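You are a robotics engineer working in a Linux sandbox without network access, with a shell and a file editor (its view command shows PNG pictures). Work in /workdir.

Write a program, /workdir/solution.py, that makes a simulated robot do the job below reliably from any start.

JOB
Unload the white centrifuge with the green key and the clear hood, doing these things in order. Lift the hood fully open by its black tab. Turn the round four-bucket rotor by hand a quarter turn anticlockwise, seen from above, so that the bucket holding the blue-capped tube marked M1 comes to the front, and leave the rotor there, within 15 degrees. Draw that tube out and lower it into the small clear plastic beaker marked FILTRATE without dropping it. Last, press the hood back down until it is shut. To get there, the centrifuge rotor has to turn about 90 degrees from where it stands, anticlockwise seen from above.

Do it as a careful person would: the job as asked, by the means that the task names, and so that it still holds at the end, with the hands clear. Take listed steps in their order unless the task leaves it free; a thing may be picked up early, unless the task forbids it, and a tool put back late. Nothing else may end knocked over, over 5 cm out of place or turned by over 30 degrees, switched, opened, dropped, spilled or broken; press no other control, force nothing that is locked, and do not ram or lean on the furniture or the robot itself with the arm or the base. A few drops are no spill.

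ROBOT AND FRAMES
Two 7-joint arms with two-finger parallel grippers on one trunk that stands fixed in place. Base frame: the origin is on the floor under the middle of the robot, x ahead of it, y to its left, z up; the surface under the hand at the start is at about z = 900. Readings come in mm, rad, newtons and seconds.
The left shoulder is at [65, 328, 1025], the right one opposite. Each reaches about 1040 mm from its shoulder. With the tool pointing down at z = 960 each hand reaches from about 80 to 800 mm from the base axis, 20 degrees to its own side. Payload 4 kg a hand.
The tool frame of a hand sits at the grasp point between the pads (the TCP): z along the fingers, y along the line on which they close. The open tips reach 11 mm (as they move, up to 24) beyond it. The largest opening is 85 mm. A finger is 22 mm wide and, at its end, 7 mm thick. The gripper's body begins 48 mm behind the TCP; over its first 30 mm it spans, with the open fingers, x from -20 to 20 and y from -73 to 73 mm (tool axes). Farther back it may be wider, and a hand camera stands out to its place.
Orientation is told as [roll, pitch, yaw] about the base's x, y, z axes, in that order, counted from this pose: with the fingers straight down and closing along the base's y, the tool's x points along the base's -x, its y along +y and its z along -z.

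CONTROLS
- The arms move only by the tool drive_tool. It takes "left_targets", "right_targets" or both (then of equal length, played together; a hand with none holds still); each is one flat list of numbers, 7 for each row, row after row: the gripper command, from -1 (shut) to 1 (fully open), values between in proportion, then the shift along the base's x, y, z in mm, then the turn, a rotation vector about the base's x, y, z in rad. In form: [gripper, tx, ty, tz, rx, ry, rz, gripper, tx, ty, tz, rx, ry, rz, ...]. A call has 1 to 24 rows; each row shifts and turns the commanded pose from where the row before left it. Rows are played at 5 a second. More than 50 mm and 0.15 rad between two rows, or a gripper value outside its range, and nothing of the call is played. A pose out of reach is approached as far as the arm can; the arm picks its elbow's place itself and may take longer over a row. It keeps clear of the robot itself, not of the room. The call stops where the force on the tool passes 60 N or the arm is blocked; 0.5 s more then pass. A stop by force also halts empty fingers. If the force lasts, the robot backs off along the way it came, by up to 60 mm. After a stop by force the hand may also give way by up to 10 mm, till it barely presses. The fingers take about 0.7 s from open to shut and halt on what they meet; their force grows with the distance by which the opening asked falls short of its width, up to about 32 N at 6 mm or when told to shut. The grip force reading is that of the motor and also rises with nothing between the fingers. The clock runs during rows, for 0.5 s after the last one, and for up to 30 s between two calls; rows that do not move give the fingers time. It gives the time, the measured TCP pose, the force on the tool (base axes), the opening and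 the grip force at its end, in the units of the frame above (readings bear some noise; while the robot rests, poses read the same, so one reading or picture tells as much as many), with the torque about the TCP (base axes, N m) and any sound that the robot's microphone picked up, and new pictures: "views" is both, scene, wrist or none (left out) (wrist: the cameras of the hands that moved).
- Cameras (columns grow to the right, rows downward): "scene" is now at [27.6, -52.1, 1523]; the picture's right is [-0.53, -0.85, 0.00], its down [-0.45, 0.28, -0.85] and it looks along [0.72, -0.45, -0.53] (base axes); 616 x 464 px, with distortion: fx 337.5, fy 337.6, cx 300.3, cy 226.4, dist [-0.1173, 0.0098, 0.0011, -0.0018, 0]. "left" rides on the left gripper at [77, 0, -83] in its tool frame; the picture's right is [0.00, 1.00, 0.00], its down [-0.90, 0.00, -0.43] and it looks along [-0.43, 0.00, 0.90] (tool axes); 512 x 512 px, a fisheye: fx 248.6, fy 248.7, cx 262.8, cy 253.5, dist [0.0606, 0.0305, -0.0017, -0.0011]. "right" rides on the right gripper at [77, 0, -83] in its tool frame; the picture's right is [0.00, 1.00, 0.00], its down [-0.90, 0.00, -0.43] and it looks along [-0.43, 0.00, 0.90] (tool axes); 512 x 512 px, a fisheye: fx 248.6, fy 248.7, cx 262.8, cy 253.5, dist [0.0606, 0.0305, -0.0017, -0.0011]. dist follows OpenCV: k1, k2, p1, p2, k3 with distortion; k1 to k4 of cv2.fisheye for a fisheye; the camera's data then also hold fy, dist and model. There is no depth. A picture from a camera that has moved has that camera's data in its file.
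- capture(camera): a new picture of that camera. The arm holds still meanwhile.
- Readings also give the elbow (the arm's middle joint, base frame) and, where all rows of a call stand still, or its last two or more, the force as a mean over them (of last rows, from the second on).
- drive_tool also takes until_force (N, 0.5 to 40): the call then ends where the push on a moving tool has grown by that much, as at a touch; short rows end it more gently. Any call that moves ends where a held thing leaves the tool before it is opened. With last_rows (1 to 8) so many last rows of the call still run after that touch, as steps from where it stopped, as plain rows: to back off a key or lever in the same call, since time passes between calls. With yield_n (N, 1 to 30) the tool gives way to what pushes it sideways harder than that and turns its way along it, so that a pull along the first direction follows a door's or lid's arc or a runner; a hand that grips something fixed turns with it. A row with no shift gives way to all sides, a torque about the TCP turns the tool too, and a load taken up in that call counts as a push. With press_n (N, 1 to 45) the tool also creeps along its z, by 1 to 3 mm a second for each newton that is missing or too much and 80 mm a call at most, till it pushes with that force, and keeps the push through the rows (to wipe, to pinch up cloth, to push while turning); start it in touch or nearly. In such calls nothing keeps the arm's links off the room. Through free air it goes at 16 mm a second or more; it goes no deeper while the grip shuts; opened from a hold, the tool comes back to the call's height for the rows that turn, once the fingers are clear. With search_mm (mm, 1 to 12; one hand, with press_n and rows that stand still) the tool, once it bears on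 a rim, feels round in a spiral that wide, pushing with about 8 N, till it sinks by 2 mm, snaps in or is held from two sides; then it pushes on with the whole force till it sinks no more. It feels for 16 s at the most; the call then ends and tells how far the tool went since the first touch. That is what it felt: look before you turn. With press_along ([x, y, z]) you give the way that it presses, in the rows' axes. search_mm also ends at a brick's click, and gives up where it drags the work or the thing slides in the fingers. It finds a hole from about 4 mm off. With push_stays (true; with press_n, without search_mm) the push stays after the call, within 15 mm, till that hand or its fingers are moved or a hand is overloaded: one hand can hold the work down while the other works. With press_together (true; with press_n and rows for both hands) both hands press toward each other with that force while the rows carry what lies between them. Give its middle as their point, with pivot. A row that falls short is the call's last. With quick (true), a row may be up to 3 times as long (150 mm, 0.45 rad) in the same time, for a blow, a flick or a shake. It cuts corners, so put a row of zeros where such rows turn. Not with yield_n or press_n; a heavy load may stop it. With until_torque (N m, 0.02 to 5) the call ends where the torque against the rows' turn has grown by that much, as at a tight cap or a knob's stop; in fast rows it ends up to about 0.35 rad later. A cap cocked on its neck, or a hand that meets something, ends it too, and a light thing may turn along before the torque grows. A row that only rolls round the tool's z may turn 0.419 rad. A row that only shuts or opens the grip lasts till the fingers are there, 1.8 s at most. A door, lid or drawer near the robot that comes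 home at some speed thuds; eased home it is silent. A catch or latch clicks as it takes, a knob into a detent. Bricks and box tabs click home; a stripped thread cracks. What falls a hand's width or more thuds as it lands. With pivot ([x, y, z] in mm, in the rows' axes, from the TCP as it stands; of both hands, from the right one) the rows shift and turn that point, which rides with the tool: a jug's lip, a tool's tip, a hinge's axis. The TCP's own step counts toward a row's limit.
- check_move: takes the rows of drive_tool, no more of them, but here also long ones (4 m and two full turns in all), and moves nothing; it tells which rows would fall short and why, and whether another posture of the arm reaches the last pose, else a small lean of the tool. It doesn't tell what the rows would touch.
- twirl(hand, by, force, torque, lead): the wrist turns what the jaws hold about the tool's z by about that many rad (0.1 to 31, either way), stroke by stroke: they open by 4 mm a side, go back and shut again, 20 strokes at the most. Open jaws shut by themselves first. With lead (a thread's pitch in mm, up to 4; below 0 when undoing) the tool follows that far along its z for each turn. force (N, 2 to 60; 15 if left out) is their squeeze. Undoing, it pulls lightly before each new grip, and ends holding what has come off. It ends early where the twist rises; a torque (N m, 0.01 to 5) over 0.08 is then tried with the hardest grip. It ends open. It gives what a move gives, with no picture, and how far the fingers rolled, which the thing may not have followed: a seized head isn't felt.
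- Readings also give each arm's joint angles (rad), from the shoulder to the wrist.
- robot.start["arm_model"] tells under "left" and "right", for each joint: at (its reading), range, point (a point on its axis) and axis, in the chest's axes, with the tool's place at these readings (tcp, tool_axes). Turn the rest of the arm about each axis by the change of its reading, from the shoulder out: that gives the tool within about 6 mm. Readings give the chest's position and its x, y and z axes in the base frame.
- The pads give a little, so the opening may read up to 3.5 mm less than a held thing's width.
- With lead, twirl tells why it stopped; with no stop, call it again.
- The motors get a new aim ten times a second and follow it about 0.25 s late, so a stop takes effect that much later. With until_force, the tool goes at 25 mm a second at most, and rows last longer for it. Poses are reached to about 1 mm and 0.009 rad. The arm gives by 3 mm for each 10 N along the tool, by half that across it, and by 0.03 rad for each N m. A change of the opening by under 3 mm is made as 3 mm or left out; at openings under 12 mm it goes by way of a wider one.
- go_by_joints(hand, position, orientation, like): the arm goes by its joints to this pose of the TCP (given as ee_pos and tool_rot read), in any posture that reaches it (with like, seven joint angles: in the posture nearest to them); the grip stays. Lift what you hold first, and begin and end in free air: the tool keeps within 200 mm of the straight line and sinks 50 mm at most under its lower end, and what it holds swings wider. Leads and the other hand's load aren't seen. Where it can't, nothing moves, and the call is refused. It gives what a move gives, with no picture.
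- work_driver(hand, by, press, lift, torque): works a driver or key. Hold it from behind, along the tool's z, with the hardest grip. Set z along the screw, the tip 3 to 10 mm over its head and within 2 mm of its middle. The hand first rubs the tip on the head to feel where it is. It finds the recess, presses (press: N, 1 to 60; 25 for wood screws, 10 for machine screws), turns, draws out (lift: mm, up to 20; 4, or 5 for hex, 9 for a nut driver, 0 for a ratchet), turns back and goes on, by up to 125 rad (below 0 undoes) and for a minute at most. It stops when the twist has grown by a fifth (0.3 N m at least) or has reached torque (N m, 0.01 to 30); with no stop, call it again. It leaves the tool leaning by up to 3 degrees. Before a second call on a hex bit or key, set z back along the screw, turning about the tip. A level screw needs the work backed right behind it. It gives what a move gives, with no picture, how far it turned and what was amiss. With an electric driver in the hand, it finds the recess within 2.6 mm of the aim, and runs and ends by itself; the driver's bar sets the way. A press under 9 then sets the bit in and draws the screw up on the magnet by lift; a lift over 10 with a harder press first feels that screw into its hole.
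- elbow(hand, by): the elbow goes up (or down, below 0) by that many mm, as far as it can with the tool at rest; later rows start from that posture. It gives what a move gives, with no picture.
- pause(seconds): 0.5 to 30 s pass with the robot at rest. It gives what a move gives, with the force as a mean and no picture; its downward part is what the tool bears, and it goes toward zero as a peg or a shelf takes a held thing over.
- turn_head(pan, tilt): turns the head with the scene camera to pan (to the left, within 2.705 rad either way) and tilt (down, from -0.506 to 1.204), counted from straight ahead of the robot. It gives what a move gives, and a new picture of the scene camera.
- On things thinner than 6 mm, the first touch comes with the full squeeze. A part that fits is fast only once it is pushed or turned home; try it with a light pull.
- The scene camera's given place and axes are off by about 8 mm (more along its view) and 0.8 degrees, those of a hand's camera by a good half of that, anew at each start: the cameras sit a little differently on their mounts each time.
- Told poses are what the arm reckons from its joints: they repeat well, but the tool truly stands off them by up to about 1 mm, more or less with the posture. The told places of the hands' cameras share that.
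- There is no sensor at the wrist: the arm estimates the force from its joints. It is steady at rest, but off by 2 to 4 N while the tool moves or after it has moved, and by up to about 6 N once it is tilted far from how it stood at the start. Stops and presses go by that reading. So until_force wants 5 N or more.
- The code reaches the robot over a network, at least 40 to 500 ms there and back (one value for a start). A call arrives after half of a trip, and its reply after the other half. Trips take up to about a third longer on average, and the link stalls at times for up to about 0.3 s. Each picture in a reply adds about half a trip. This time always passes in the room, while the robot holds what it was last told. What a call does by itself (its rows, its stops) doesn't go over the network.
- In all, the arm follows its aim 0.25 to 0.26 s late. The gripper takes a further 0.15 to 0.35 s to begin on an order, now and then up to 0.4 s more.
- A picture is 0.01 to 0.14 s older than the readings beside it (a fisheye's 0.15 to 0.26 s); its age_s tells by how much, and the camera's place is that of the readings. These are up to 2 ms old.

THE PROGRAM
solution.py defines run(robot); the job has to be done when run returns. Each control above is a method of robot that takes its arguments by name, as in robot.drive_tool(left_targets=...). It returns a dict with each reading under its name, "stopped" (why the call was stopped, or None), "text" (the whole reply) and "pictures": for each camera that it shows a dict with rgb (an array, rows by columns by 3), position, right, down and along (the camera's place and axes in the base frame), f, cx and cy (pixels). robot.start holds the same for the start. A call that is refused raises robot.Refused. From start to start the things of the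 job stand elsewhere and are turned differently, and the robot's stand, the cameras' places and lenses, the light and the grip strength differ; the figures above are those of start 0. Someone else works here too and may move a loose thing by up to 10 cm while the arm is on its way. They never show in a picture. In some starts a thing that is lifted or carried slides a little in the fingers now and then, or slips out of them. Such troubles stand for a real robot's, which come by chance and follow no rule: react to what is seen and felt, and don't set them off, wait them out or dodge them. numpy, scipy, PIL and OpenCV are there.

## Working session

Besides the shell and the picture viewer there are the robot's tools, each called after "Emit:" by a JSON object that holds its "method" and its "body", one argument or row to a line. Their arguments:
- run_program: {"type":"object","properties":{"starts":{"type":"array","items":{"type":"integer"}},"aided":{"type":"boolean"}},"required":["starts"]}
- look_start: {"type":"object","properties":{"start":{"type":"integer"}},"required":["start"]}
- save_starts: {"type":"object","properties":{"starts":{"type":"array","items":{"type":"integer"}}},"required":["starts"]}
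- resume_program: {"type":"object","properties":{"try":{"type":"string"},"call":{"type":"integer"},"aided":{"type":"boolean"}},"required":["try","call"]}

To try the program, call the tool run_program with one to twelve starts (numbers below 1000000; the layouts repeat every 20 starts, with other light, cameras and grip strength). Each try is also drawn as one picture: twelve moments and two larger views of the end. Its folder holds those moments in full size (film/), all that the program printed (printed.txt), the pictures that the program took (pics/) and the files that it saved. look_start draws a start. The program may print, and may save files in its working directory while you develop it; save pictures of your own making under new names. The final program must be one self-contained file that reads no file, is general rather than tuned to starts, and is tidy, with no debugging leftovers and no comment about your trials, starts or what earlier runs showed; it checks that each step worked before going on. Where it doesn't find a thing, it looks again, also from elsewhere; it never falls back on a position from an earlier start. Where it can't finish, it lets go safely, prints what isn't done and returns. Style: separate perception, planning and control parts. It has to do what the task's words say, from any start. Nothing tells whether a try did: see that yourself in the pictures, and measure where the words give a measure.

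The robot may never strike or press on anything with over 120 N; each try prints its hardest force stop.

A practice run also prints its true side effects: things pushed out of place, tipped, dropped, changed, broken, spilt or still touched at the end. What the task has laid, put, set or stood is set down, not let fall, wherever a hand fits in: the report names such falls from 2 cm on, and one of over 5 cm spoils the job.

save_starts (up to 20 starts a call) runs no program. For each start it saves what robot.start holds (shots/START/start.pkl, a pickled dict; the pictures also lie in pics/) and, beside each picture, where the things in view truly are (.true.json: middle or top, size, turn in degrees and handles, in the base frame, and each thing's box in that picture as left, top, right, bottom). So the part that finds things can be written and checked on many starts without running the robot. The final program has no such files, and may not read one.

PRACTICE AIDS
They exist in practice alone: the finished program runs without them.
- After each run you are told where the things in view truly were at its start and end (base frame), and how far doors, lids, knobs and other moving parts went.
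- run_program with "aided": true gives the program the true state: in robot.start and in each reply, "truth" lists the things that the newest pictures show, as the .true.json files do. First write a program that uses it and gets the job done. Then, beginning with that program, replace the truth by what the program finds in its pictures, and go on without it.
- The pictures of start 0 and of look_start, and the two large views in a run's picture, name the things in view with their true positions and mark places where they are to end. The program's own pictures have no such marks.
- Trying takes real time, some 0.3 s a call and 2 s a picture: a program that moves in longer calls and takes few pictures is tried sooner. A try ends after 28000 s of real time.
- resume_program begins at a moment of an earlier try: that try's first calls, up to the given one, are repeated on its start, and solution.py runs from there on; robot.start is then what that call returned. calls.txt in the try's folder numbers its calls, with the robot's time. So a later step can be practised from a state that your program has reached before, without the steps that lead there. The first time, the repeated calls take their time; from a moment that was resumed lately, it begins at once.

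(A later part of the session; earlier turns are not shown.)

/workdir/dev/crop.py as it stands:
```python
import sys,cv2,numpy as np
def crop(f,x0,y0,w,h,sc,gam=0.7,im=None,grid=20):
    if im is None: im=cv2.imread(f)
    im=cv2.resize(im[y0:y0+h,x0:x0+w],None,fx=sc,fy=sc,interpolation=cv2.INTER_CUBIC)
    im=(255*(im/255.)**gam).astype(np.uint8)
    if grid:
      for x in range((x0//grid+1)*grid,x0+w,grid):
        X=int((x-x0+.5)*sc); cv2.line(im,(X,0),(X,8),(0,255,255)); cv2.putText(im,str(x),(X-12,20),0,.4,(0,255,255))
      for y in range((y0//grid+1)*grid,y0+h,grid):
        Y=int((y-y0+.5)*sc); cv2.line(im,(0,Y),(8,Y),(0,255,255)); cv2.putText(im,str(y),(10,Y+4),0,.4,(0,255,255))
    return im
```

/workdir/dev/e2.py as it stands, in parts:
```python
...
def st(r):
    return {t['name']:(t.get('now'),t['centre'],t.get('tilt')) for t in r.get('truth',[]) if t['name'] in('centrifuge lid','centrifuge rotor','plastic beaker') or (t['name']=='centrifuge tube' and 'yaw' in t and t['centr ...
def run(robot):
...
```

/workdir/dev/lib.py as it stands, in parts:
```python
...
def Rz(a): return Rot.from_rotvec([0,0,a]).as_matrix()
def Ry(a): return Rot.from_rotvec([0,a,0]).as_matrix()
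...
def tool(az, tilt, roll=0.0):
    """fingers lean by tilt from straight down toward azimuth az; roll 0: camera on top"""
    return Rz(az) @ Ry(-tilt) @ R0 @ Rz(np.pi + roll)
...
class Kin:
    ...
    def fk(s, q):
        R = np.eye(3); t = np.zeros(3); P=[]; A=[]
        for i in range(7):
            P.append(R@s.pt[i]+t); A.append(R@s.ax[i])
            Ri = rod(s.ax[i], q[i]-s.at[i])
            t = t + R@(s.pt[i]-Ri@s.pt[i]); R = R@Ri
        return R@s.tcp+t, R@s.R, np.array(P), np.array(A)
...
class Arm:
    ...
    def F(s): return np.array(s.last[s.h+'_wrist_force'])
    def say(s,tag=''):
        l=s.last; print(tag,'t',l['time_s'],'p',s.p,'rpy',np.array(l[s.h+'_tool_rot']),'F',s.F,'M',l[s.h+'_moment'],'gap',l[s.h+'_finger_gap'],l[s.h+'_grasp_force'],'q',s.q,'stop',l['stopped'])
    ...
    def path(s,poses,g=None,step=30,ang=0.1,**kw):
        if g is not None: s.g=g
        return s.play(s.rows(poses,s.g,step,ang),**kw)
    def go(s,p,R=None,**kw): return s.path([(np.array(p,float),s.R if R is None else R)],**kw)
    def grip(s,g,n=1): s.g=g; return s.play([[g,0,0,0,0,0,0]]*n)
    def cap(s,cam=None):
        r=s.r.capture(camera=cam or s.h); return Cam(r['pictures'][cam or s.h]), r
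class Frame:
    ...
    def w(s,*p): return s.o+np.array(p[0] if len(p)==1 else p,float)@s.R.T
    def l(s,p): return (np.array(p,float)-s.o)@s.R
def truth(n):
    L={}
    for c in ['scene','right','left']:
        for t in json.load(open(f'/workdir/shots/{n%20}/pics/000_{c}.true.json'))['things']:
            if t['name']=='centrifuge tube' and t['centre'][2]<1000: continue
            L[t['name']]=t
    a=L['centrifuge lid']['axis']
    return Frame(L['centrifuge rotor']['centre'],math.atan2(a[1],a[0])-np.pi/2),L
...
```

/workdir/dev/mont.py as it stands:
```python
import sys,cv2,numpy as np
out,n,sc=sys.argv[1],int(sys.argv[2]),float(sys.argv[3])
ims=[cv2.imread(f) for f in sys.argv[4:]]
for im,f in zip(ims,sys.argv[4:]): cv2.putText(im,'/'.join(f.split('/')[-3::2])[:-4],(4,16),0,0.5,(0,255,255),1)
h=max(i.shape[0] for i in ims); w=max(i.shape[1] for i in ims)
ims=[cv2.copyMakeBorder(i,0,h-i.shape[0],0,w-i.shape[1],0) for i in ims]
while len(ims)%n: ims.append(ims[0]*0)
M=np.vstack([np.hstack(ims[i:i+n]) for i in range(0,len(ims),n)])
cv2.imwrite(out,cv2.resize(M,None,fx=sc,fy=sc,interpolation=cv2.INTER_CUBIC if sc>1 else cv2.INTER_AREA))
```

```bash
cd /workdir; sed -e "s/chest axes.*//; s/'centrifuge rotor.*//; s/centrifuge //" runs/004_start4/printed.txt | cut -c1-150 | head -24; ls runs/004_start4/pics/*png runs/004_start4/film; python3 dev/mont.py tmp/m.png 5 0.72 $(ls runs/004_start4/pics/*.png | grep -v 000_)
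```

```text
j t 12.0 p [ 566.5 -382.3 1145.3] rpy [0.   0.87 2.35] F [-0.5  2.2 -3.4] M [-0.41, -0.35, -0.41] gap 85.1 0.0 q [ 0.28  0.14 -0.05  1.74  0.94  1.03 
pre t 13.1 p [ 605.1 -421.8 1101.9] rpy [0.   0.87 2.35] F [-0.5  3.1 -1.2] M [-0.39, -0.17, -0.3] gap 60.4 0.2 q [ 0.2   0.24  0.01  1.76  1.    0.85
at t 14.3 p [ 621.1 -436.3 1081. ] rpy [0.   0.87 2.35] F [-1.2  1.6 -0.8] M [-0.15, -0.02, -0.06] gap 60.4 0.1 q [ 0.21  0.29  0.08  1.77  1.02  0.77
grip t 16.0 p [ 620.4 -436.9 1081.2] rpy [0.   0.88 2.36] F [-2.6  1.3  0. ] M [-0.33, 0.2, -0.6] gap 40.1 41.5 q [ 0.21  0.29  0.08  1.77  1.03  0.77
arc 4 t 17.0 p [ 624.5 -441.  1093.6] rpy [0.   0.88 2.36] F [-4.5 -0.4 -6.2] M [-0.16, -0.05, -0.12] gap 40.1 41.4 q [ 0.2   0.28  0.08  1.74  1.    
{'lid': (3.4, [712.0, -528.0, 1053.0], None), 
arc 10 t 18.2 p [ 633.7 -450.4 1117.1] rpy [0.   0.9  2.36] F [-4.3  0.9 -6.5] M [-0.2, -0.08, -0.12] gap 40.1 41.5 q [ 0.18  0.28  0.08  1.68  0.97  
{'lid': (10.1, [718.0, -535.0, 1064.0], None), 
arc 20 t 19.7 p [ 652.2 -468.7 1150. ] rpy [0.   0.93 2.36] F [-3.5 -0.6 -7.8] M [-0.01, -0.05, -0.1] gap 40.1 42.0 q [ 0.15  0.28  0.09  1.59  0.95  
{'lid': (20.6, [730.0, -546.0, 1080.0], None), 
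rel t 23.8 p [ 652.3 -468.9 1150.1] rpy [0.   0.93 2.36] F [-0.3  1.9 -3. ] M [-0.13, -0.35, -0.18] gap 60.4 0.0 q [ 0.15  0.28  0.09  1.59  0.95  0.8
{'lid': (20.7, [730.0, -546.0, 1080.0], None), 
regrip t 26.5 p [ 652.7 -469.4 1156.9] rpy [-0.01  0.95  2.35] F [-2.6  0.7 -0.8] M [-0.1, -0.1, 0.27] gap 40.1 42.3 q [ 0.15  0.28  0.09  1.59  0.96 
arc 45 t 29.7 p [ 709.8 -526.2 1211.1] rpy [-0.    1.    2.35] F [-7.6  3.7  0. ] M [-0.21, -0.43, -0.32] gap 40.1 41.6 q [ 0.03  0.37  0.09  1.33  0.
{'lid': (44.7, [763.0, -580.0, 1102.0], None), 
arc 68 t 32.8 p [ 775.6 -592.1 1227.2] rpy [-0.    1.07  2.35] F [-8.4  4.5  1.8] M [-0.48, 0.15, -0.24] gap 40.1 41.9 q [-0.09  0.53  0.09  1.08  0.8
{'lid': (68.0, [799.0, -615.0, 1104.0], None), 
rel t 37.4 p [ 775.4 -591.9 1227.1] rpy [-0.    1.07  2.35] F [-1.7  3.2 -2.1] M [-0.49, -0.1, -0.26] gap 60.8 0.2 q [-0.09  0.53  0.09  1.09  0.81  0
{'lid': (65.3, [795.0, -611.0, 1105.0], None), 
regrip t 40.1 p [ 769.7 -586.4 1222.8] rpy [0.   1.07 2.36] F [-3.7  0.6 -1.1] M [-0.35, -0.2, 0.2] gap 40.1 42.2 q [-0.07  0.52  0.1   1.12  0.82  0.
arc 86 t 42.8 p [ 820.3 -636.6 1213.2] rpy [0.   1.11 2.35] F [-26.8  15.2  -1.2] M [-0.2, -0.02, -0.21] gap 40.1 42.0 q [-0.15  0.68  0.09  0.9   0.7
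{'lid': (83.6, [822.0, -638.0, 1094.0], None), 
arc 88 t 43.5 p [ 832.3 -650.2 1211.7] rpy [0.   1.14 2.36] F [-32.4  13.    0.1] M [1.54, -0.49, 3.68] gap 40.1 39.4 q [-0.17  0.7   0.1   0.88  0.78
{'lid': (84.8, [823.0, -640.0, 1093.0], None), 
runs/004_start4/pics/000_left.png
runs/004_start4/pics/000_right.png
runs/004_start4/pics/000_scene.png
runs/004_start4/pics/005_right.png
runs/004_start4/pics/007_right.png
runs/004_start4/pics/015_right.png
runs/004_start4/pics/021_right.png
runs/004_start4/pics/025_right.png
runs/004_start4/pics/031_right.png
runs/004_start4/pics/035_right.png
runs/004_start4/pics/037_right.png
runs/004_start4/pics/038_scene.png

runs/004_start4/film:
00_0s.png
01_12s.png
02_17s.png
03_17s.png
04_24s.png
05_30s.png
06_35s.png
07_40s.png
08_46s.png
09_46s.png
10_51s.png
11_51s.png
```

View /workdir/tmp/m.png

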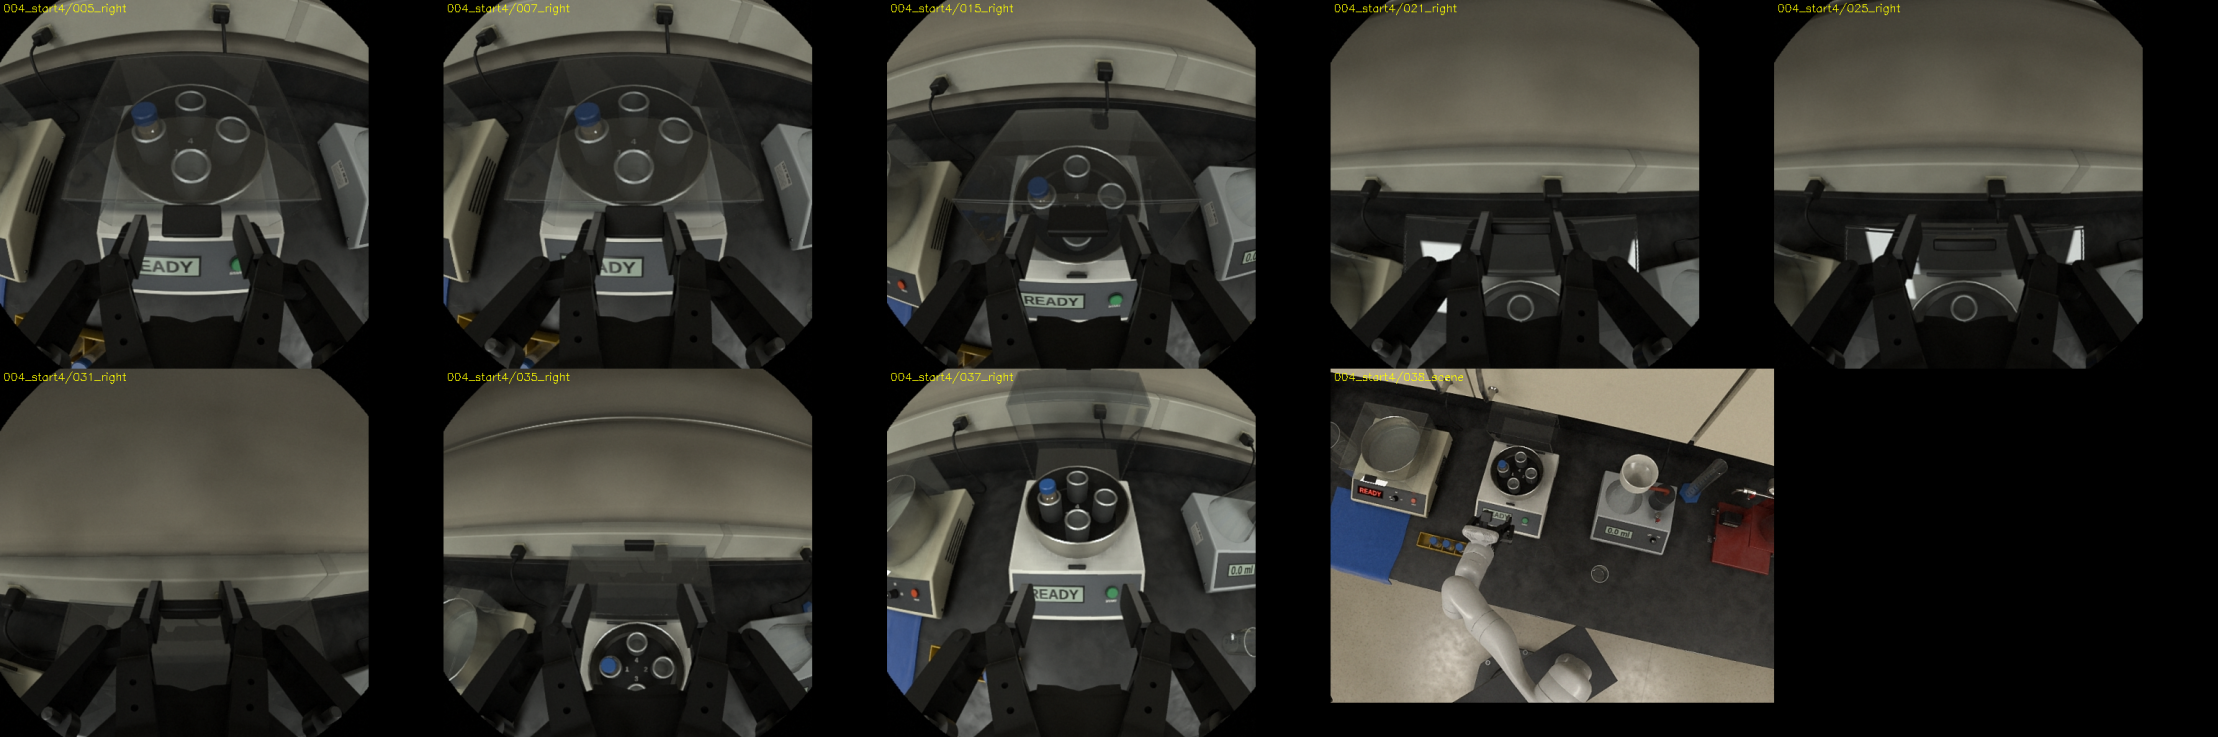

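View /workdir/runs/004_start4/film.png

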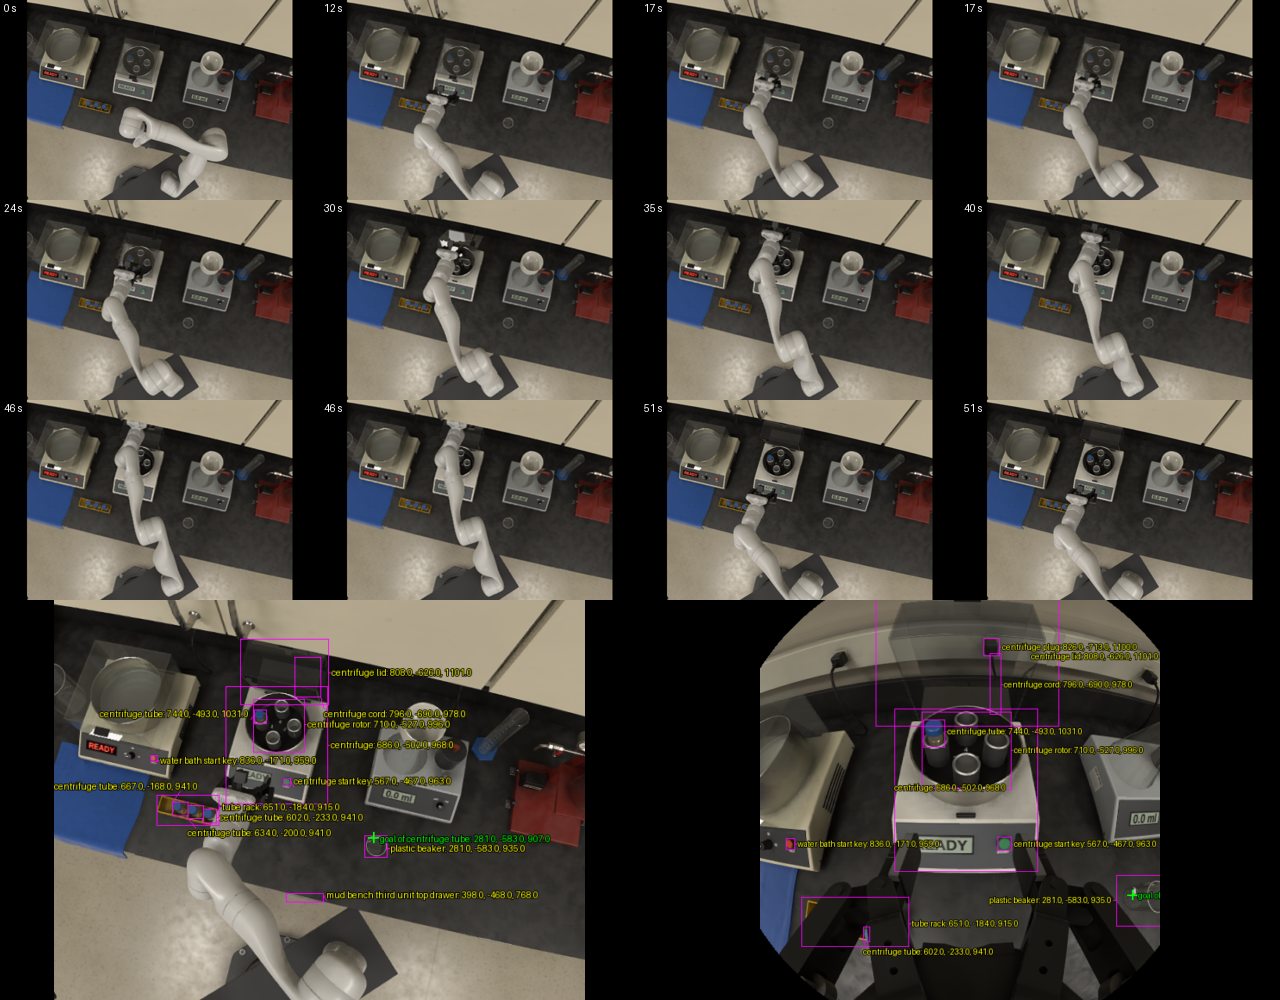

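```bash
cd /workdir/dev; tr '\n' ';' < ../runs/004_start4/calls.txt; cat > e3.py <<'EOF'
import sys; sys.path.insert(0,'/workdir/dev')
from lib import *
def run(robot):
    C,T=truth(0)
    A=Arm(robot,'right')
    def st(r):
        return {t['name'][11:]:(t.get('now'),C.l(t['centre']).round().tolist(),[C.l(c).round().tolist() for c in t.get('corners',[])]) for t in r.get('truth',[]) if t['name'] in('centrifuge lid','centrifuge cord')}
    H=np.array([103.2,0,981.])
    def tab(phi,pitch,back=0):
        phi=math.radians(phi)
        P=H+Ry(phi)@(np.array([-116,0,1072.])-H)
        R=tool(C.yaw,math.radians(90-pitch))
        return C.w(P)-(15+back)*R[:,2],R
    pit=lambda f:40-15*f/88
    def arc(a,b):
        n=int(abs(b-a)/2+.999)
        A.path([tab(f,pit(f)) for f in np.linspace(a,b,n+1)[1:]],g=-1); print(f'arc {b}',A.F@C.R,st(A.last))
    A.cap()
    fs=[45,50,55,60,64,68,72,76,80,83,85]
    for a,b in zip(fs,fs[1:]): arc(a,b)
    for k in range(2):
        A.last=robot.pause(seconds=3); print('hold',A.F@C.R,st(A.last))
    A.grip(0.42); print('rel',A.F@C.R,st(A.last))
    for k in range(2):
        A.last=robot.pause(seconds=3); print('rel',A.F@C.R,st(A.last))
    A.go(*tab(80,25,150)); print('back',A.F@C.R,st(A.last))
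    A.go(C.w(-20,-200,1280),tool(C.yaw+0.3,1.0))
    A.go(C.w(130,-190,1130),tool(C.yaw+0.7,1.0)); print(st(A.cap()[1])); A.say()
EOF
cp e3.py ../solution.py
```

```text
1 12.0 s go_by_joints;2 13.1 s drive_tool;3 14.3 s drive_tool;4 14.3 s capture;5 16.0 s drive_tool;6 16.1 s capture;7 17.0 s drive_tool;8 18.2 s drive_tool;9 19.7 s drive_tool;10 21.3 s drive_tool;11 23.8 s pause;12 23.9 s capture;13 24.7 s drive_tool;14 26.5 s drive_tool;15 29.7 s drive_tool;16 32.8 s drive_tool;17 32.8 s capture;18 34.9 s drive_tool;19 37.4 s pause;20 37.4 s capture;21 38.2 s drive_tool;22 40.1 s drive_tool;23 42.8 s drive_tool;24 43.5 s drive_tool;25 43.6 s capture;26 46.4 s drive_tool;27 48.4 s drive_tool;28 48.4 s capture;29 50.9 s drive_tool;30 51.0 s capture;31 51.1 s capture;
```

Emit:
{"method": "resume_program", "body": {
  "try": "004_start4",
  "call": 16,
  "aided": true
}}

```text
start 4: the program ran to its end; ended at 66 s after 20 calls; force stops 0; side effects: vacuum filter is still touched; picture: runs/005_start4/film.png
truly, at the start (base frame, mm): centrifuge lid middle [709.0, -525.0, 1047.0], turned to -0.0 degrees (shut 0.0, open 88.0); centrifuge rotor middle [711.0, -527.0, 996.0], turned to -0.0 degrees (shut 0.0, open 360.0); centrifuge tube middle [745.0, -493.0, 1031.0], turned 45.0 degrees; plastic beaker middle [281.0, -583.0, 935.0], turned 31.0 degrees; centrifuge start key middle [567.0, -468.0, 963.0], slid to -0.0 (shut 0.0, open 3.0); centrifuge tube middle [602.0, -233.0, 941.0], turned -141.0 degrees; centrifuge tube middle [634.0, -200.0, 941.0], turned -131.0 degrees; tube rack middle [651.0, -184.0, 915.0], turned -135.0 degrees; mud bench third unit top drawer middle [398.0, -468.0, 768.0], slid to 0.0 (shut 0.0, open 400.0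); centrifuge tube middle [667.0, -168.0, 941.0], turned -133.0 degrees; centrifuge middle [686.0, -502.0, 968.0], turned -135.0 degrees
truly, at the end (base frame, mm): centrifuge lid middle [808.0, -624.0, 1101.0], turned to 73.7 degrees (shut 0.0, open 88.0); centrifuge rotor middle [711.0, -527.0, 996.0], turned to -0.0 degrees (shut 0.0, open 360.0); centrifuge tube middle [745.0, -493.0, 1031.0], turned 45.0 degrees; plastic beaker middle [281.0, -583.0, 935.0], turned 31.0 degrees; centrifuge plug middle [826.0, -713.0, 1100.0], turned -135.0 degrees; centrifuge cord middle [797.0, -689.0, 978.0]; vacuum filter plug middle [529.0, -1010.0, 1100.0], turned -135.0 degrees; centrifuge middle [686.0, -502.0, 968.0], turned -135.0 degrees; vacuum filter middle [396.0, -806.0, 1060.0], turned -135.0 degrees; vacuum filter cord middle [484.0, -961.0, 980.0]; centrifuge start key middle [567.0, -468.0, 963.0], slid to -0.0 (shut 0.0, open 3.0); filter vent valve middle [324.0, -833.0, 1021.0], turned to 90.0 degrees (shut 0.0, open 90.0)
truly, parts that move: centrifuge lid turns from 0 (shut) to 88 (open) degrees: -0 at the start, -0 to 84.3 on the way, 73.7 at the end; centrifuge rotor turns from 0 (shut) to 360 (open) degrees: -0 at the start, -0 to -0 on the way, -0 at the end; centrifuge start key slides from 0 (shut) to 3 (open) mm: -0 at the start, -0 to -0 on the way, -0 at the end; mud bench third unit top drawer slides from 0 (shut) to 400 (open) mm: 0 at the start, 0 to 0 on the way, 0 at the end; water bath start key slides from 0 (shut) to 3 (open) mm: -0 at the start, -0 to -0 on the way, -0 at the end; water bath temp dial turns from 0 (shut) to 180 (open) degrees: 0 at the start, 0 to 0 on the way, 0 at the end; filter vent valve turns from 0 (shut) to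 90 (open) degrees: 90 at the start, 90 to 90 on the way, 90 at the end; filter pump switch turns from 0 (shut) to 90 (open) degrees: 0 at the start, 0 to 0 on the way, 0 at the end
'lid': (71.9, [133.0, 0.0, 1102.0], []), 'cord': (None, [177.0, -53.0, 978.0], [[115.0, 0.0, 925.0], [182.0, -78.0, 953.0], [210.0, -64.0, 1032.0], [115.0, 0.0, 925.0]])}
arc 76 [-10.96  -6.86   4.2 ] {'lid': (76.1, [141.0, 0.0, 1100.0], []), 'cord': (None, [180.0, -52.0, 978.0], [[115.0, 0.0, 925.0], [185.0, -74.0, 955.0], [218.0, -61.0, 1032.0], [115.0, 0.0, 925.0]])}
arc 80 [-14.35  -8.7    3.4 ] {'lid': (79.9, [150.0, 0.0, 1097.0], []), 'cord': (None, [183.0, -50.0, 978.0], [[115.0, 0.0, 925.0], [186.0, -71.0, 955.0], [223.0, -57.0, 1038.0], [115.0, 0.0, 925.0]])}
arc 83 [-22.06  -9.76   2.6 ] {'lid': (82.4, [154.0, 0.0, 1095.0], []), 'cord': (None, [185.0, -49.0, 978.0], [[115.0, 0.0, 925.0], [187.0, -70.0, 956.0], [227.0, -54.0, 1037.0], [115.0, 0.0, 925.0]])}
arc 85 [-31.75 -11.67   0.3 ] {'lid': (84.2, [158.0, 0.0, 1093.0], []), 'cord': (None, [186.0, -47.0, 978.0], [[115.0, 0.0, 925.0], [189.0, -69.0, 956.0], [229.0, -51.0, 1036.0], [115.0, 0.0, 925.0]])}
hold [-31.75 -12.09   0.6 ] {'lid': (84.3, [158.0, 0.0, 1093.0], []), 'cord': (None, [186.0, -47.0, 978.0], [[115.0, 0.0, 925.0], [189.0, -69.0, 956.0], [229.0, -51.0, 1036.0], [115.0, 0.0, 925.0]])}
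hold [-31.18 -12.23   0.3 ] {'lid': (84.3, [158.0, 0.0, 1093.0], []), 'cord': (None, [186.0, -47.0, 978.0], [[115.0, 0.0, 925.0], [189.0, -69.0, 956.0], [229.0, -51.0, 1036.0], [115.0, 0.0, 925.0]])}
rel [-1.91  0.78 -2.9 ] {'lid': (75.1, [140.0, 0.0, 1100.0], []), 'cord': (None, [176.0, -53.0, 978.0], [[115.0, 0.0, 925.0], [177.0, -79.0, 954.0], [210.0, -63.0, 1038.0], [115.0, 0.0, 925.0]])}
rel [-1.91  0.64 -2.9 ] {'lid': (75.1, [140.0, 0.0, 1100.0], []), 'cord': (None, [176.0, -53.0, 978.0], [[115.0, 0.0, 925.0], [177.0, -79.0, 954.0], [210.0, -63.0, 1038.0], [115.0, 0.0, 925.0]])}
rel [-2.12  0.71 -2.9 ] {'lid': (75.1, [140.0, 0.0, 1100.0], []), 'cord': (None, [176.0, -53.0, 978.0], [[115.0, 0.0, 925.0], [177.0, -79.0, 954.0], [210.0, -63.0, 1038.0], [115.0, 0.0, 925.0]])}
back [-0.85  0.85 -2.  ] {'lid': (73.7, [137.0, 0.0, 1101.0], []), 'cord': (None, [175.0, -54.0, 978.0], [[115.0, 0.0, 925.0], [176.0, -80.0, 953.0], [207.0, -64.0, 1038.0], [115.0, 0.0, 925.0]])}
{'lid': (73.7, [137.0, 0.0, 1101.0], []), 'cord': (None, [175.0, -54.0, 978.0], [[115.0, 0.0, 925.0], [176.0, -80.0, 953.0], [207.0, -64.0, 1038.0], [115.0, 0.0, 925.0]])}
 t 66.1 p [ 671.  -747.2 1137.2] rpy [0.   1.01 3.07] F [-2.9 -2.8 -6.1] M [0.15, -0.69, 0.24] gap 60.4 0.1 q [-1.21  0.67 -0.69  1.24 -0.38  0.58  0.98] stop None
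```

```bash
cd /workdir; head -7 runs/005_start4/printed.txt | cut -c1-220; f=$(ls runs/005_start4/pics/*.png | tail -1); cd dev; python3 -c "
from crop import *
cv2.imwrite('../tmp/z.png',crop('../$f',0,0,512,512,1.8,0.6,grid=0))
"
```

```text
arc 50 [-6.72 -3.61  4.3 ] {'lid': (49.8, [85.0, 0.0, 1104.0], []), 'cord': (None, [167.0, -55.0, 980.0], [[115.0, 0.0, 925.0], [171.0, -82.0, 954.0], [190.0, -50.0, 1100.0], [115.0, 0.0, 925.0]])}
arc 55 [-7.78 -3.82  4.4 ] {'lid': (55.1, [96.0, 0.0, 1106.0], []), 'cord': (None, [168.0, -54.0, 980.0], [[115.0, 0.0, 925.0], [175.0, -80.0, 954.0], [190.0, -50.0, 1100.0], [115.0, 0.0, 925.0]])}
arc 60 [-7.57 -3.61  6.3 ] {'lid': (59.9, [107.0, 0.0, 1106.0], []), 'cord': (None, [170.0, -54.0, 980.0], [[115.0, 0.0, 925.0], [176.0, -78.0, 948.0], [192.0, -69.0, 1024.0], [115.0, 0.0, 925.0]])}
arc 64 [-7.57 -4.31  5.5 ] {'lid': (64.1, [116.0, 0.0, 1105.0], []), 'cord': (None, [171.0, -54.0, 979.0], [[115.0, 0.0, 925.0], [177.0, -81.0, 953.0], [194.0, -69.0, 1021.0], [115.0, 0.0, 925.0]])}
arc 68 [-8.41 -4.31  4.2 ] {'lid': (67.8, [124.0, 0.0, 1104.0], []), 'cord': (None, [173.0, -54.0, 978.0], [[115.0, 0.0, 925.0], [178.0, -82.0, 952.0], [199.0, -69.0, 1026.0], [115.0, 0.0, 925.0]])}
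arc 72 [-8.84 -5.16  5.3 ] {'lid': (71.9, [133.0, 0.0, 1102.0], []), 'cord': (None, [177.0, -53.0, 978.0], [[115.0, 0.0, 925.0], [182.0, -78.0, 953.0], [210.0, -64.0, 1032.0], [115.0, 0.0, 925.0]])}
arc 76 [-10.96  -6.86   4.2 ] {'lid': (76.1, [141.0, 0.0, 1100.0], []), 'cord': (None, [180.0, -52.0, 978.0], [[115.0, 0.0, 925.0], [185.0, -74.0, 955.0], [218.0, -61.0, 1032.0], [115.0, 0.0, 925.0]])}
```

View /workdir/tmp/z.png

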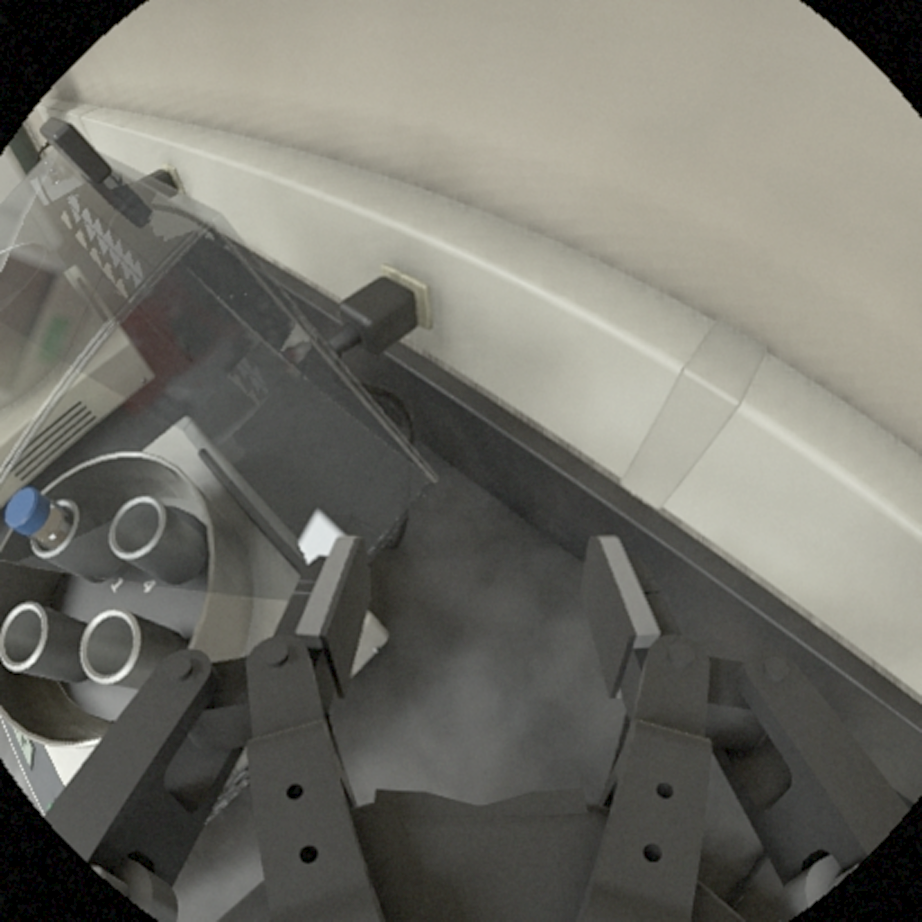

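```bash
cd /workdir/dev; cat > e4.py <<'EOF'
import sys; sys.path.insert(0,'/workdir/dev')
from lib import *
def run(robot):
    C,T=truth(4)
    A=Arm(robot,'right')
    def st(r):
        return {t['name'][8:]:(t.get('now',t.get('tilt')),C.l(t['centre']).round().tolist()) for t in r.get('truth',[]) if t['name'] in('centrifuge lid','centrifuge rotor','plastic beaker') or (t['name']=='centrifuge tube' and t['centre'][2]!=941)}
    def say(n): print(n,(A.F@C.R).round(),A.last['right_moment'],A.last['right_finger_gap'],A.last['right_grasp_force'],A.q,st(A.last),A.last['stopped'],[l for l in A.last['text'].split('\n') if 'sound' in l or 'hear' in l])
    G=lambda w: w/42.5-1
    def corner(P,az,tilt,tip=23):
        R=tool(C.yaw+math.radians(az),math.radians(tilt))
        return C.w(P)-R@np.array([-11,0,tip]),R
    def bucket(th,az,up=0,tilt=45): return corner(Rz(math.radians(th))@np.array([0,48,1027.+up]),az,tilt)
    for t0 in (0,45):
        p,R=bucket(t0,-5)
        A.go(p-R[:,2]*60,R,g=G(52)); say('pre')
        A.go(p,R,step=10); say('at'); A.cap()
        A.grip(G(37)); say('grip')
        for k in (0,1,2):
            A.path([bucket(t0+d,-5+d) for d in np.arange(1,6)*3+15*k]); say('turn')
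        A.grip(G(52)); say('rel'); A.cap()
        p,R=bucket(t0+45,40)
        A.go(p-R[:,2]*60,R,step=15); say('out')
    p,R=corner([-48,0,1052],15,25,24)
    A.go(p-R[:,2]*50,R,g=G(45)); A.cap()
    A.go(p,R,step=10); A.grip(-1); say('cap'); A.cap()
    A.go(p+[0,0,70],R,step=8); say('lift'); A.cap()
    B=C.l(T['plastic beaker']['centre']); print(B)
    A.go(corner([-200,0,1122],15,25,24)[0]); 
    A.go(*corner([B[0],B[1],1122],15,25,24)); say('above'); A.cap()
    A.go(*corner([B[0],B[1],1050],15,25,24)); say('above'); A.cap()
    A.go(*corner([B[0],B[1],980],15,25,24),step=10); say('in'); A.cap()
    A.go(*corner([B[0],B[1],950],15,25,24),step=2,until_force=6); say('touch'); print(C.l(A.p+A.R@np.array([-11,0,24]))); A.cap()
    A.grip(G(32)); say('rel'); A.cap()
    A.go(A.p+[0,0,80],step=8); say('up'); A.cap(); A.cap('scene')
EOF
cp e4.py ../solution.py; python3 -c "
from lib import *
for i in range(20):
    C,T=truth(i); print(i,C.l(T['plastic beaker']['centre'])[:2].round(),end='; ')
s=pickle.load(open('/workdir/shots/0/start.pkl','rb'))
K=Kin(s,'right')
for j4 in (0.035,0.15,0.25,0.35,0.5,2.4,2.5):
    tp,R,P,A=K.fk([0,0.8,0,j4,0,0.5,0]); print(j4,np.linalg.norm(P[5]-[60,-330,1025]),P[5]@np.eye(3),R.T@(tp-P[5]))
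"
```

```text
0 [-379. -143.]; 1 [-359. -320.]; 2 [-251. -306.]; 3 [-287. -358.]; 4 [-264. -344.]; 5 [-272.  -66.]; 6 [-334. -264.]; 7 [-292. -375.]; 8 [-373.   12.]; 9 [-300. -195.]; 10 [-379. -304.]; 11 [-293.   21.]; 12 [-389. -300.]; 13 [-282. -211.]; 14 [-403. -177.]; 15 [-287.  -38.]; 16 [-368. -168.]; 17 [-395.  -81.]; 18 [-363. -387.]; 19 [-254.   10.]; 0.035 734.9277203468357 [ 594.84 -328.8  1529.05] [  0.02  -0.13 309.5 ]
0.15 733.0185938420035 [ 617.51 -328.8  1500.92] [  0.02  -0.13 309.5 ]
0.25 729.4302896118767 [ 634.49 -328.81 1474.48] [  0.02  -0.13 309.5 ]
0.35 724.0581506665121 [ 648.74 -328.81 1446.47] [  0.02  -0.13 309.5 ]
0.5 712.6878596087394 [ 664.71 -328.82 1402.15] [  0.02  -0.13 309.5 ]
2.4 284.24102714055147 [ 343.48 -328.81 1004.23] [  0.02  -0.13 309.5 ]
2.5 252.8404375760956 [ 312.24 -328.81 1007.62] [  0.02  -0.13 309.5 ]
```

Emit:
{"method": "resume_program", "body": {
  "try": "004_start4",
  "call": 31,
  "aided": true
}}

```text
start 4: the program ran to its end; ended at 99 s after 41 calls; force stops 0; side effects: none; picture: runs/006_start4/film.png
truly, at the start (base frame, mm): centrifuge lid middle [709.0, -525.0, 1047.0], turned to -0.0 degrees (shut 0.0, open 88.0); centrifuge rotor middle [711.0, -527.0, 996.0], turned to -0.0 degrees (shut 0.0, open 360.0); centrifuge tube middle [745.0, -493.0, 1031.0], turned 45.0 degrees; plastic beaker middle [281.0, -583.0, 935.0], turned 31.0 degrees; centrifuge start key middle [567.0, -468.0, 963.0], slid to -0.0 (shut 0.0, open 3.0); centrifuge tube middle [602.0, -233.0, 941.0], turned -141.0 degrees; centrifuge tube middle [634.0, -200.0, 941.0], turned -131.0 degrees; tube rack middle [651.0, -184.0, 915.0], turned -135.0 degrees; mud bench third unit top drawer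 middle [398.0, -468.0, 768.0], slid to 0.0 (shut 0.0, open 400.0); centrifuge tube middle [667.0, -168.0, 941.0], turned -133.0 degrees; centrifuge middle [686.0, -502.0, 968.0], turned -135.0 degrees
truly, at the end (base frame, mm): centrifuge lid middle [808.0, -625.0, 1101.0], turned to 74.4 degrees (shut 0.0, open 88.0); centrifuge rotor middle [710.0, -527.0, 996.0], turned to 90.0 degrees (shut 0.0, open 360.0); centrifuge tube middle [280.0, -582.0, 941.0], turned 138.0 degrees; plastic beaker middle [281.0, -583.0, 935.0], turned 31.0 degrees; filter pump switch middle [277.0, -800.0, 965.0], turned to 0.0 degrees (shut 0.0, open 90.0); filter vent valve middle [324.0, -833.0, 1021.0], turned to 90.0 degrees (shut 0.0, open 90.0); vacuum filter middle [396.0, -806.0, 1060.0], turned -135.0 degrees; centrifuge start key middle [567.0, -467.0, 963.0], slid to -0.0 (shut 0.0, open 3.0); mud bench third unit top drawer middle [398.0, -468.0, 768.0], slid to 0.0 (shut 0.0, open 400.0); centrifuge middle [686.0, -502.0, 968.0], turned -135.0 degrees; vacuum filter cord middle [484.0, -961.0, 980.0]
truly, parts that move: centrifuge lid turns from 0 (shut) to 88 (open) degrees: -0 at the start, -0 to 84.8 on the way, 74.4 at the end; centrifuge rotor turns from 0 (shut) to 360 (open) degrees: -0 at the start, -0 to 90.4 on the way, 90 at the end; centrifuge start key slides from 0 (shut) to 3 (open) mm: -0 at the start, -0 to -0 on the way, -0 at the end; mud bench third unit top drawer slides from 0 (shut) to 400 (open) mm: 0 at the start, 0 to 0 on the way, 0 at the end; water bath start key slides from 0 (shut) to 3 (open) mm: -0 at the start, -0 to -0 on the way, -0 at the end; water bath hood turns from 0 (shut) to 88 (open) degrees: -0 at the start, -0 to -0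 on the way, -0 at the end; water bath temp dial turns from 0 (shut) to 180 (open) degrees: 0 at the start, 0 to 0 on the way, 0 at the end; filter vent valve turns from 0 (shut) to 90 (open) degrees: 90 at the start, 90 to 90 on the way, 90 at the end
.1 [-1.06  0.32 -0.89  1.75  0.25  0.42  0.02] {'ge lid': (74.4, [138.0, -1.0, 1101.0]), 'ge rotor': (90.4, [-1.0, -1.0, 996.0]), 'ge tube': (0, [-49.0, -1.0, 1031.0]), 'beaker': (0, [-264.0, -344.0, 935.0])} None []
cap [-1.  0.  1.] [-0.12, -0.07, 0.03] 26.8 41.6 [-0.48  0.55 -0.53  1.18  0.51  1.11 -0.6 ] {'ge lid': (74.4, [138.0, -1.0, 1101.0]), 'ge rotor': (90.0, [-1.0, -1.0, 996.0]), 'ge tube': (0, [-49.0, 1.0, 1031.0]), 'beaker': (0, [-264.0, -344.0, 935.0])} None []
lift [-0.  0. -2.] [0.07, 0.04, 0.09] 26.8 42.0 [-0.44  0.55 -0.53  0.95  0.48  1.32 -0.51] {'ge lid': (74.4, [138.0, -1.0, 1101.0]), 'ge rotor': (90.0, [-1.0, -1.0, 996.0]), 'ge tube': (0, [-49.0, -1.0, 1103.0]), 'beaker': (0, [-264.0, -344.0, 935.0])} None []
[-264.46 -343.65  935.  ]
above [-0.  2. -0.] [-0.07, 0.11, -0.12] 26.8 41.2 [-0.93 -0.23  0.09  1.82 -0.19  1.18  0.53] {'ge lid': (74.4, [138.0, -1.0, 1101.0]), 'ge rotor': (90.0, [-1.0, -1.0, 996.0]), 'ge tube': (0, [-264.0, -344.0, 1102.0]), 'beaker': (0, [-264.0, -344.0, 935.0])} None []
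above [-1.  1. -1.] [-0.24, 0.0, 0.01] 26.8 41.1 [-0.91 -0.22  0.11  2.04 -0.22  0.94  0.59] {'ge lid': (74.4, [138.0, -1.0, 1101.0]), 'ge rotor': (90.0, [-1.0, -1.0, 996.0]), 'ge tube': (0, [-265.0, -343.0, 1030.0]), 'beaker': (0, [-264.0, -344.0, 935.0])} None []
in [-0.  0. -1.] [-0.06, -0.11, -0.14] 26.8 42.1 [-0.88 -0.14  0.15  2.23 -0.29  0.69  0.7 ] {'ge lid': (74.4, [138.0, -1.0, 1101.0]), 'ge rotor': (90.0, [-1.0, -1.0, 996.0]), 'ge tube': (0, [-265.0, -343.0, 960.0]), 'beaker': (0, [-264.0, -344.0, 935.0])} None []
touch [-0.  0.  1.] [-0.01, 0.08, 0.17] 26.8 41.7 [-0.87 -0.11  0.17  2.27 -0.34  0.62  0.77] {'ge lid': (74.4, [138.0, -1.0, 1101.0]), 'ge rotor': (90.0, [-1.0, -1.0, 996.0]), 'ge tube': (0, [-264.0, -344.0, 942.0]), 'beaker': (0, [-264.0, -344.0, 935.0])} stopped in row 12 (right hand): the force on the tool changed by as much as was asked; the commanded pose now lies on the row's line, as far along as the tool got []
[-263.37 -343.78  961.7 ]
rel [-1.  0.  0.] [-0.03, 0.08, 0.2] 32.5 0.1 [-0.87 -0.11  0.17  2.27 -0.34  0.62  0.77] {'ge lid': (74.4, [138.0, -1.0, 1101.0]), 'ge rotor': (90.0, [-1.0, -1.0, 996.0]), 'ge tube': (0, [-264.0, -344.0, 942.0]), 'beaker': (0, [-264.0, -344.0, 935.0])} None []
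up [-0.  0. -2.] [-0.18, 0.05, -0.03] 32.5 0.0 [-0.88 -0.21  0.14  2.07 -0.23  0.91  0.61] {'ge lid': (74.4, [138.0, -1.0, 1101.0]), 'ge rotor': (90.0, [-1.0, -1.0, 996.0]), 'beaker': (0, [-264.0, -344.0, 935.0])} None []
```

```bash
cd /workdir; sed -e "s/'ge lid.*'ge rotor/rot/; s/'beaker.*//" runs/006_start4/printed.txt | head -16;  python3 dev/mont.py tmp/m.png 4 0.9 $(ls runs/006_start4/pics/*.png | tail -13 | sed -n '1p;4p;6,10p;12p')
```

```text
pre [-2.  0. -1.] [-0.15, -0.18, -0.08] 52.1 0.2 [ 0.15  0.52  0.13  1.3   0.7   0.93 -1.25] {rot': (0.1, [-1.0, -1.0, 996.0]), 'ge tube': (0, [-1.0, 47.0, 1031.0]), 
at [-2.  2. -1.] [-0.44, -0.1, -0.23] 51.7 0.1 [ 0.1   0.61  0.14  1.29  0.7   0.82 -1.25] {rot': (0.1, [-1.0, -1.0, 996.0]), 'ge tube': (0, [-1.0, 47.0, 1031.0]), 
grip [-2.  1. -1.] [-0.43, -0.05, -0.21] 39.5 17.7 [ 0.1   0.6   0.14  1.3   0.7   0.82 -1.25] {rot': (0.1, [-1.0, -1.0, 996.0]), 'ge tube': (0, [-1.0, 47.0, 1031.0]), 
turn [-0. -1. -0.] [-0.11, 0.25, -0.1] 40.1 17.0 [-0.02  0.5   0.05  1.48  0.71  0.58 -1.04] {rot': (13.7, [-1.0, -1.0, 996.0]), 'ge tube': (0, [-12.0, 46.0, 1031.0]), 
turn [ 1. -3. -1.] [-0.08, 0.1, -0.16] 40.1 17.4 [-0.29  0.43 -0.19  1.6   0.58  0.39 -0.65] {rot': (28.8, [-1.0, -1.0, 996.0]), 'ge tube': (0, [-23.0, 42.0, 1031.0]), 
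turn [ 3. -2. -2.] [-0.03, -0.16, 0.05] 40.1 17.2 [-0.7   0.47 -0.6   1.63  0.42  0.35 -0.17] {rot': (43.5, [-1.0, -1.0, 996.0]), 'ge tube': (0, [-33.0, 35.0, 1031.0]), 
rel [-1. -0. -2.] [-0.13, -0.19, 0.06] 51.7 0.0 [-0.7   0.47 -0.6   1.62  0.42  0.36 -0.17] {rot': (44.7, [-1.0, -1.0, 996.0]), 'ge tube': (0, [-34.0, 34.0, 1031.0]), 
out [-0. -1. -2.] [-0.02, -0.31, -0.19] 51.7 0.0 [-0.89  0.36 -0.78  1.68  0.34  0.43 -0.09] {rot': (44.7, [-1.0, -1.0, 996.0]), 'ge tube': (0, [-34.0, 34.0, 1031.0]), 
pre [-1.  0. -1.] [-0.07, -0.05, 0.03] 51.7 0.1 [ 0.19  0.44  0.11  1.43  0.75  0.92 -1.33] {rot': (44.7, [-1.0, -1.0, 996.0]), 'ge tube': (0, [-34.0, 34.0, 1031.0]), 
at [-2.  1. -1.] [-0.46, -0.07, -0.23] 51.7 0.1 [ 0.13  0.54  0.13  1.42  0.76  0.82 -1.33] {rot': (44.7, [-1.0, -1.0, 996.0]), 'ge tube': (0, [-34.0, 34.0, 1031.0]), 
grip [-3. -1. -1.] [-0.17, -0.13, -0.31] 38.8 17.2 [ 0.14  0.53  0.14  1.43  0.77  0.8  -1.35] {rot': (44.4, [-1.0, -1.0, 996.0]), 'ge tube': (0, [-34.0, 34.0, 1031.0]), 
turn [-2. -0. -0.] [-0.04, 0.09, -0.34] 38.8 17.1 [-0.01  0.42  0.05  1.61  0.75  0.55 -1.1 ] {rot': (59.6, [-1.0, -1.0, 996.0]), 'ge tube': (0, [-42.0, 23.0, 1031.0]), 
turn [-3. -1. -2.] [-0.25, 0.05, -0.32] 38.8 17.0 [-0.33  0.36 -0.2   1.71  0.59  0.36 -0.66] {rot': (74.6, [-1.0, -1.0, 996.0]), 'ge tube': (0, [-47.0, 13.0, 1031.0]), 
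turn [-1. -1. -2.] [-0.33, 0.13, -0.29] 38.8 15.9 [-0.86  0.43 -0.71  1.71  0.38  0.33 -0.09] {rot': (90.4, [-1.0, -1.0, 996.0]), 'ge tube': (0, [-49.0, -1.0, 1031.0]), 
rel [-1.  0. -0.] [-0.12, -0.02, -0.12] 52.4 0.1 [-0.86  0.43 -0.72  1.72  0.38  0.31 -0.08] {rot': (90.4, [-1.0, -1.0, 996.0]), 'ge tube': (0, [-49.0, -1.0, 1031.0]), 
out [-1. -1. -1.] [-0.07, -0.03, 0.1] 52.4 0.1 [-1.06  0.32 -0.89  1.75  0.25  0.42  0.02] {rot': (90.4, [-1.0, -1.0, 996.0]), 'ge tube': (0, [-49.0, -1.0, 1031.0]), 
```

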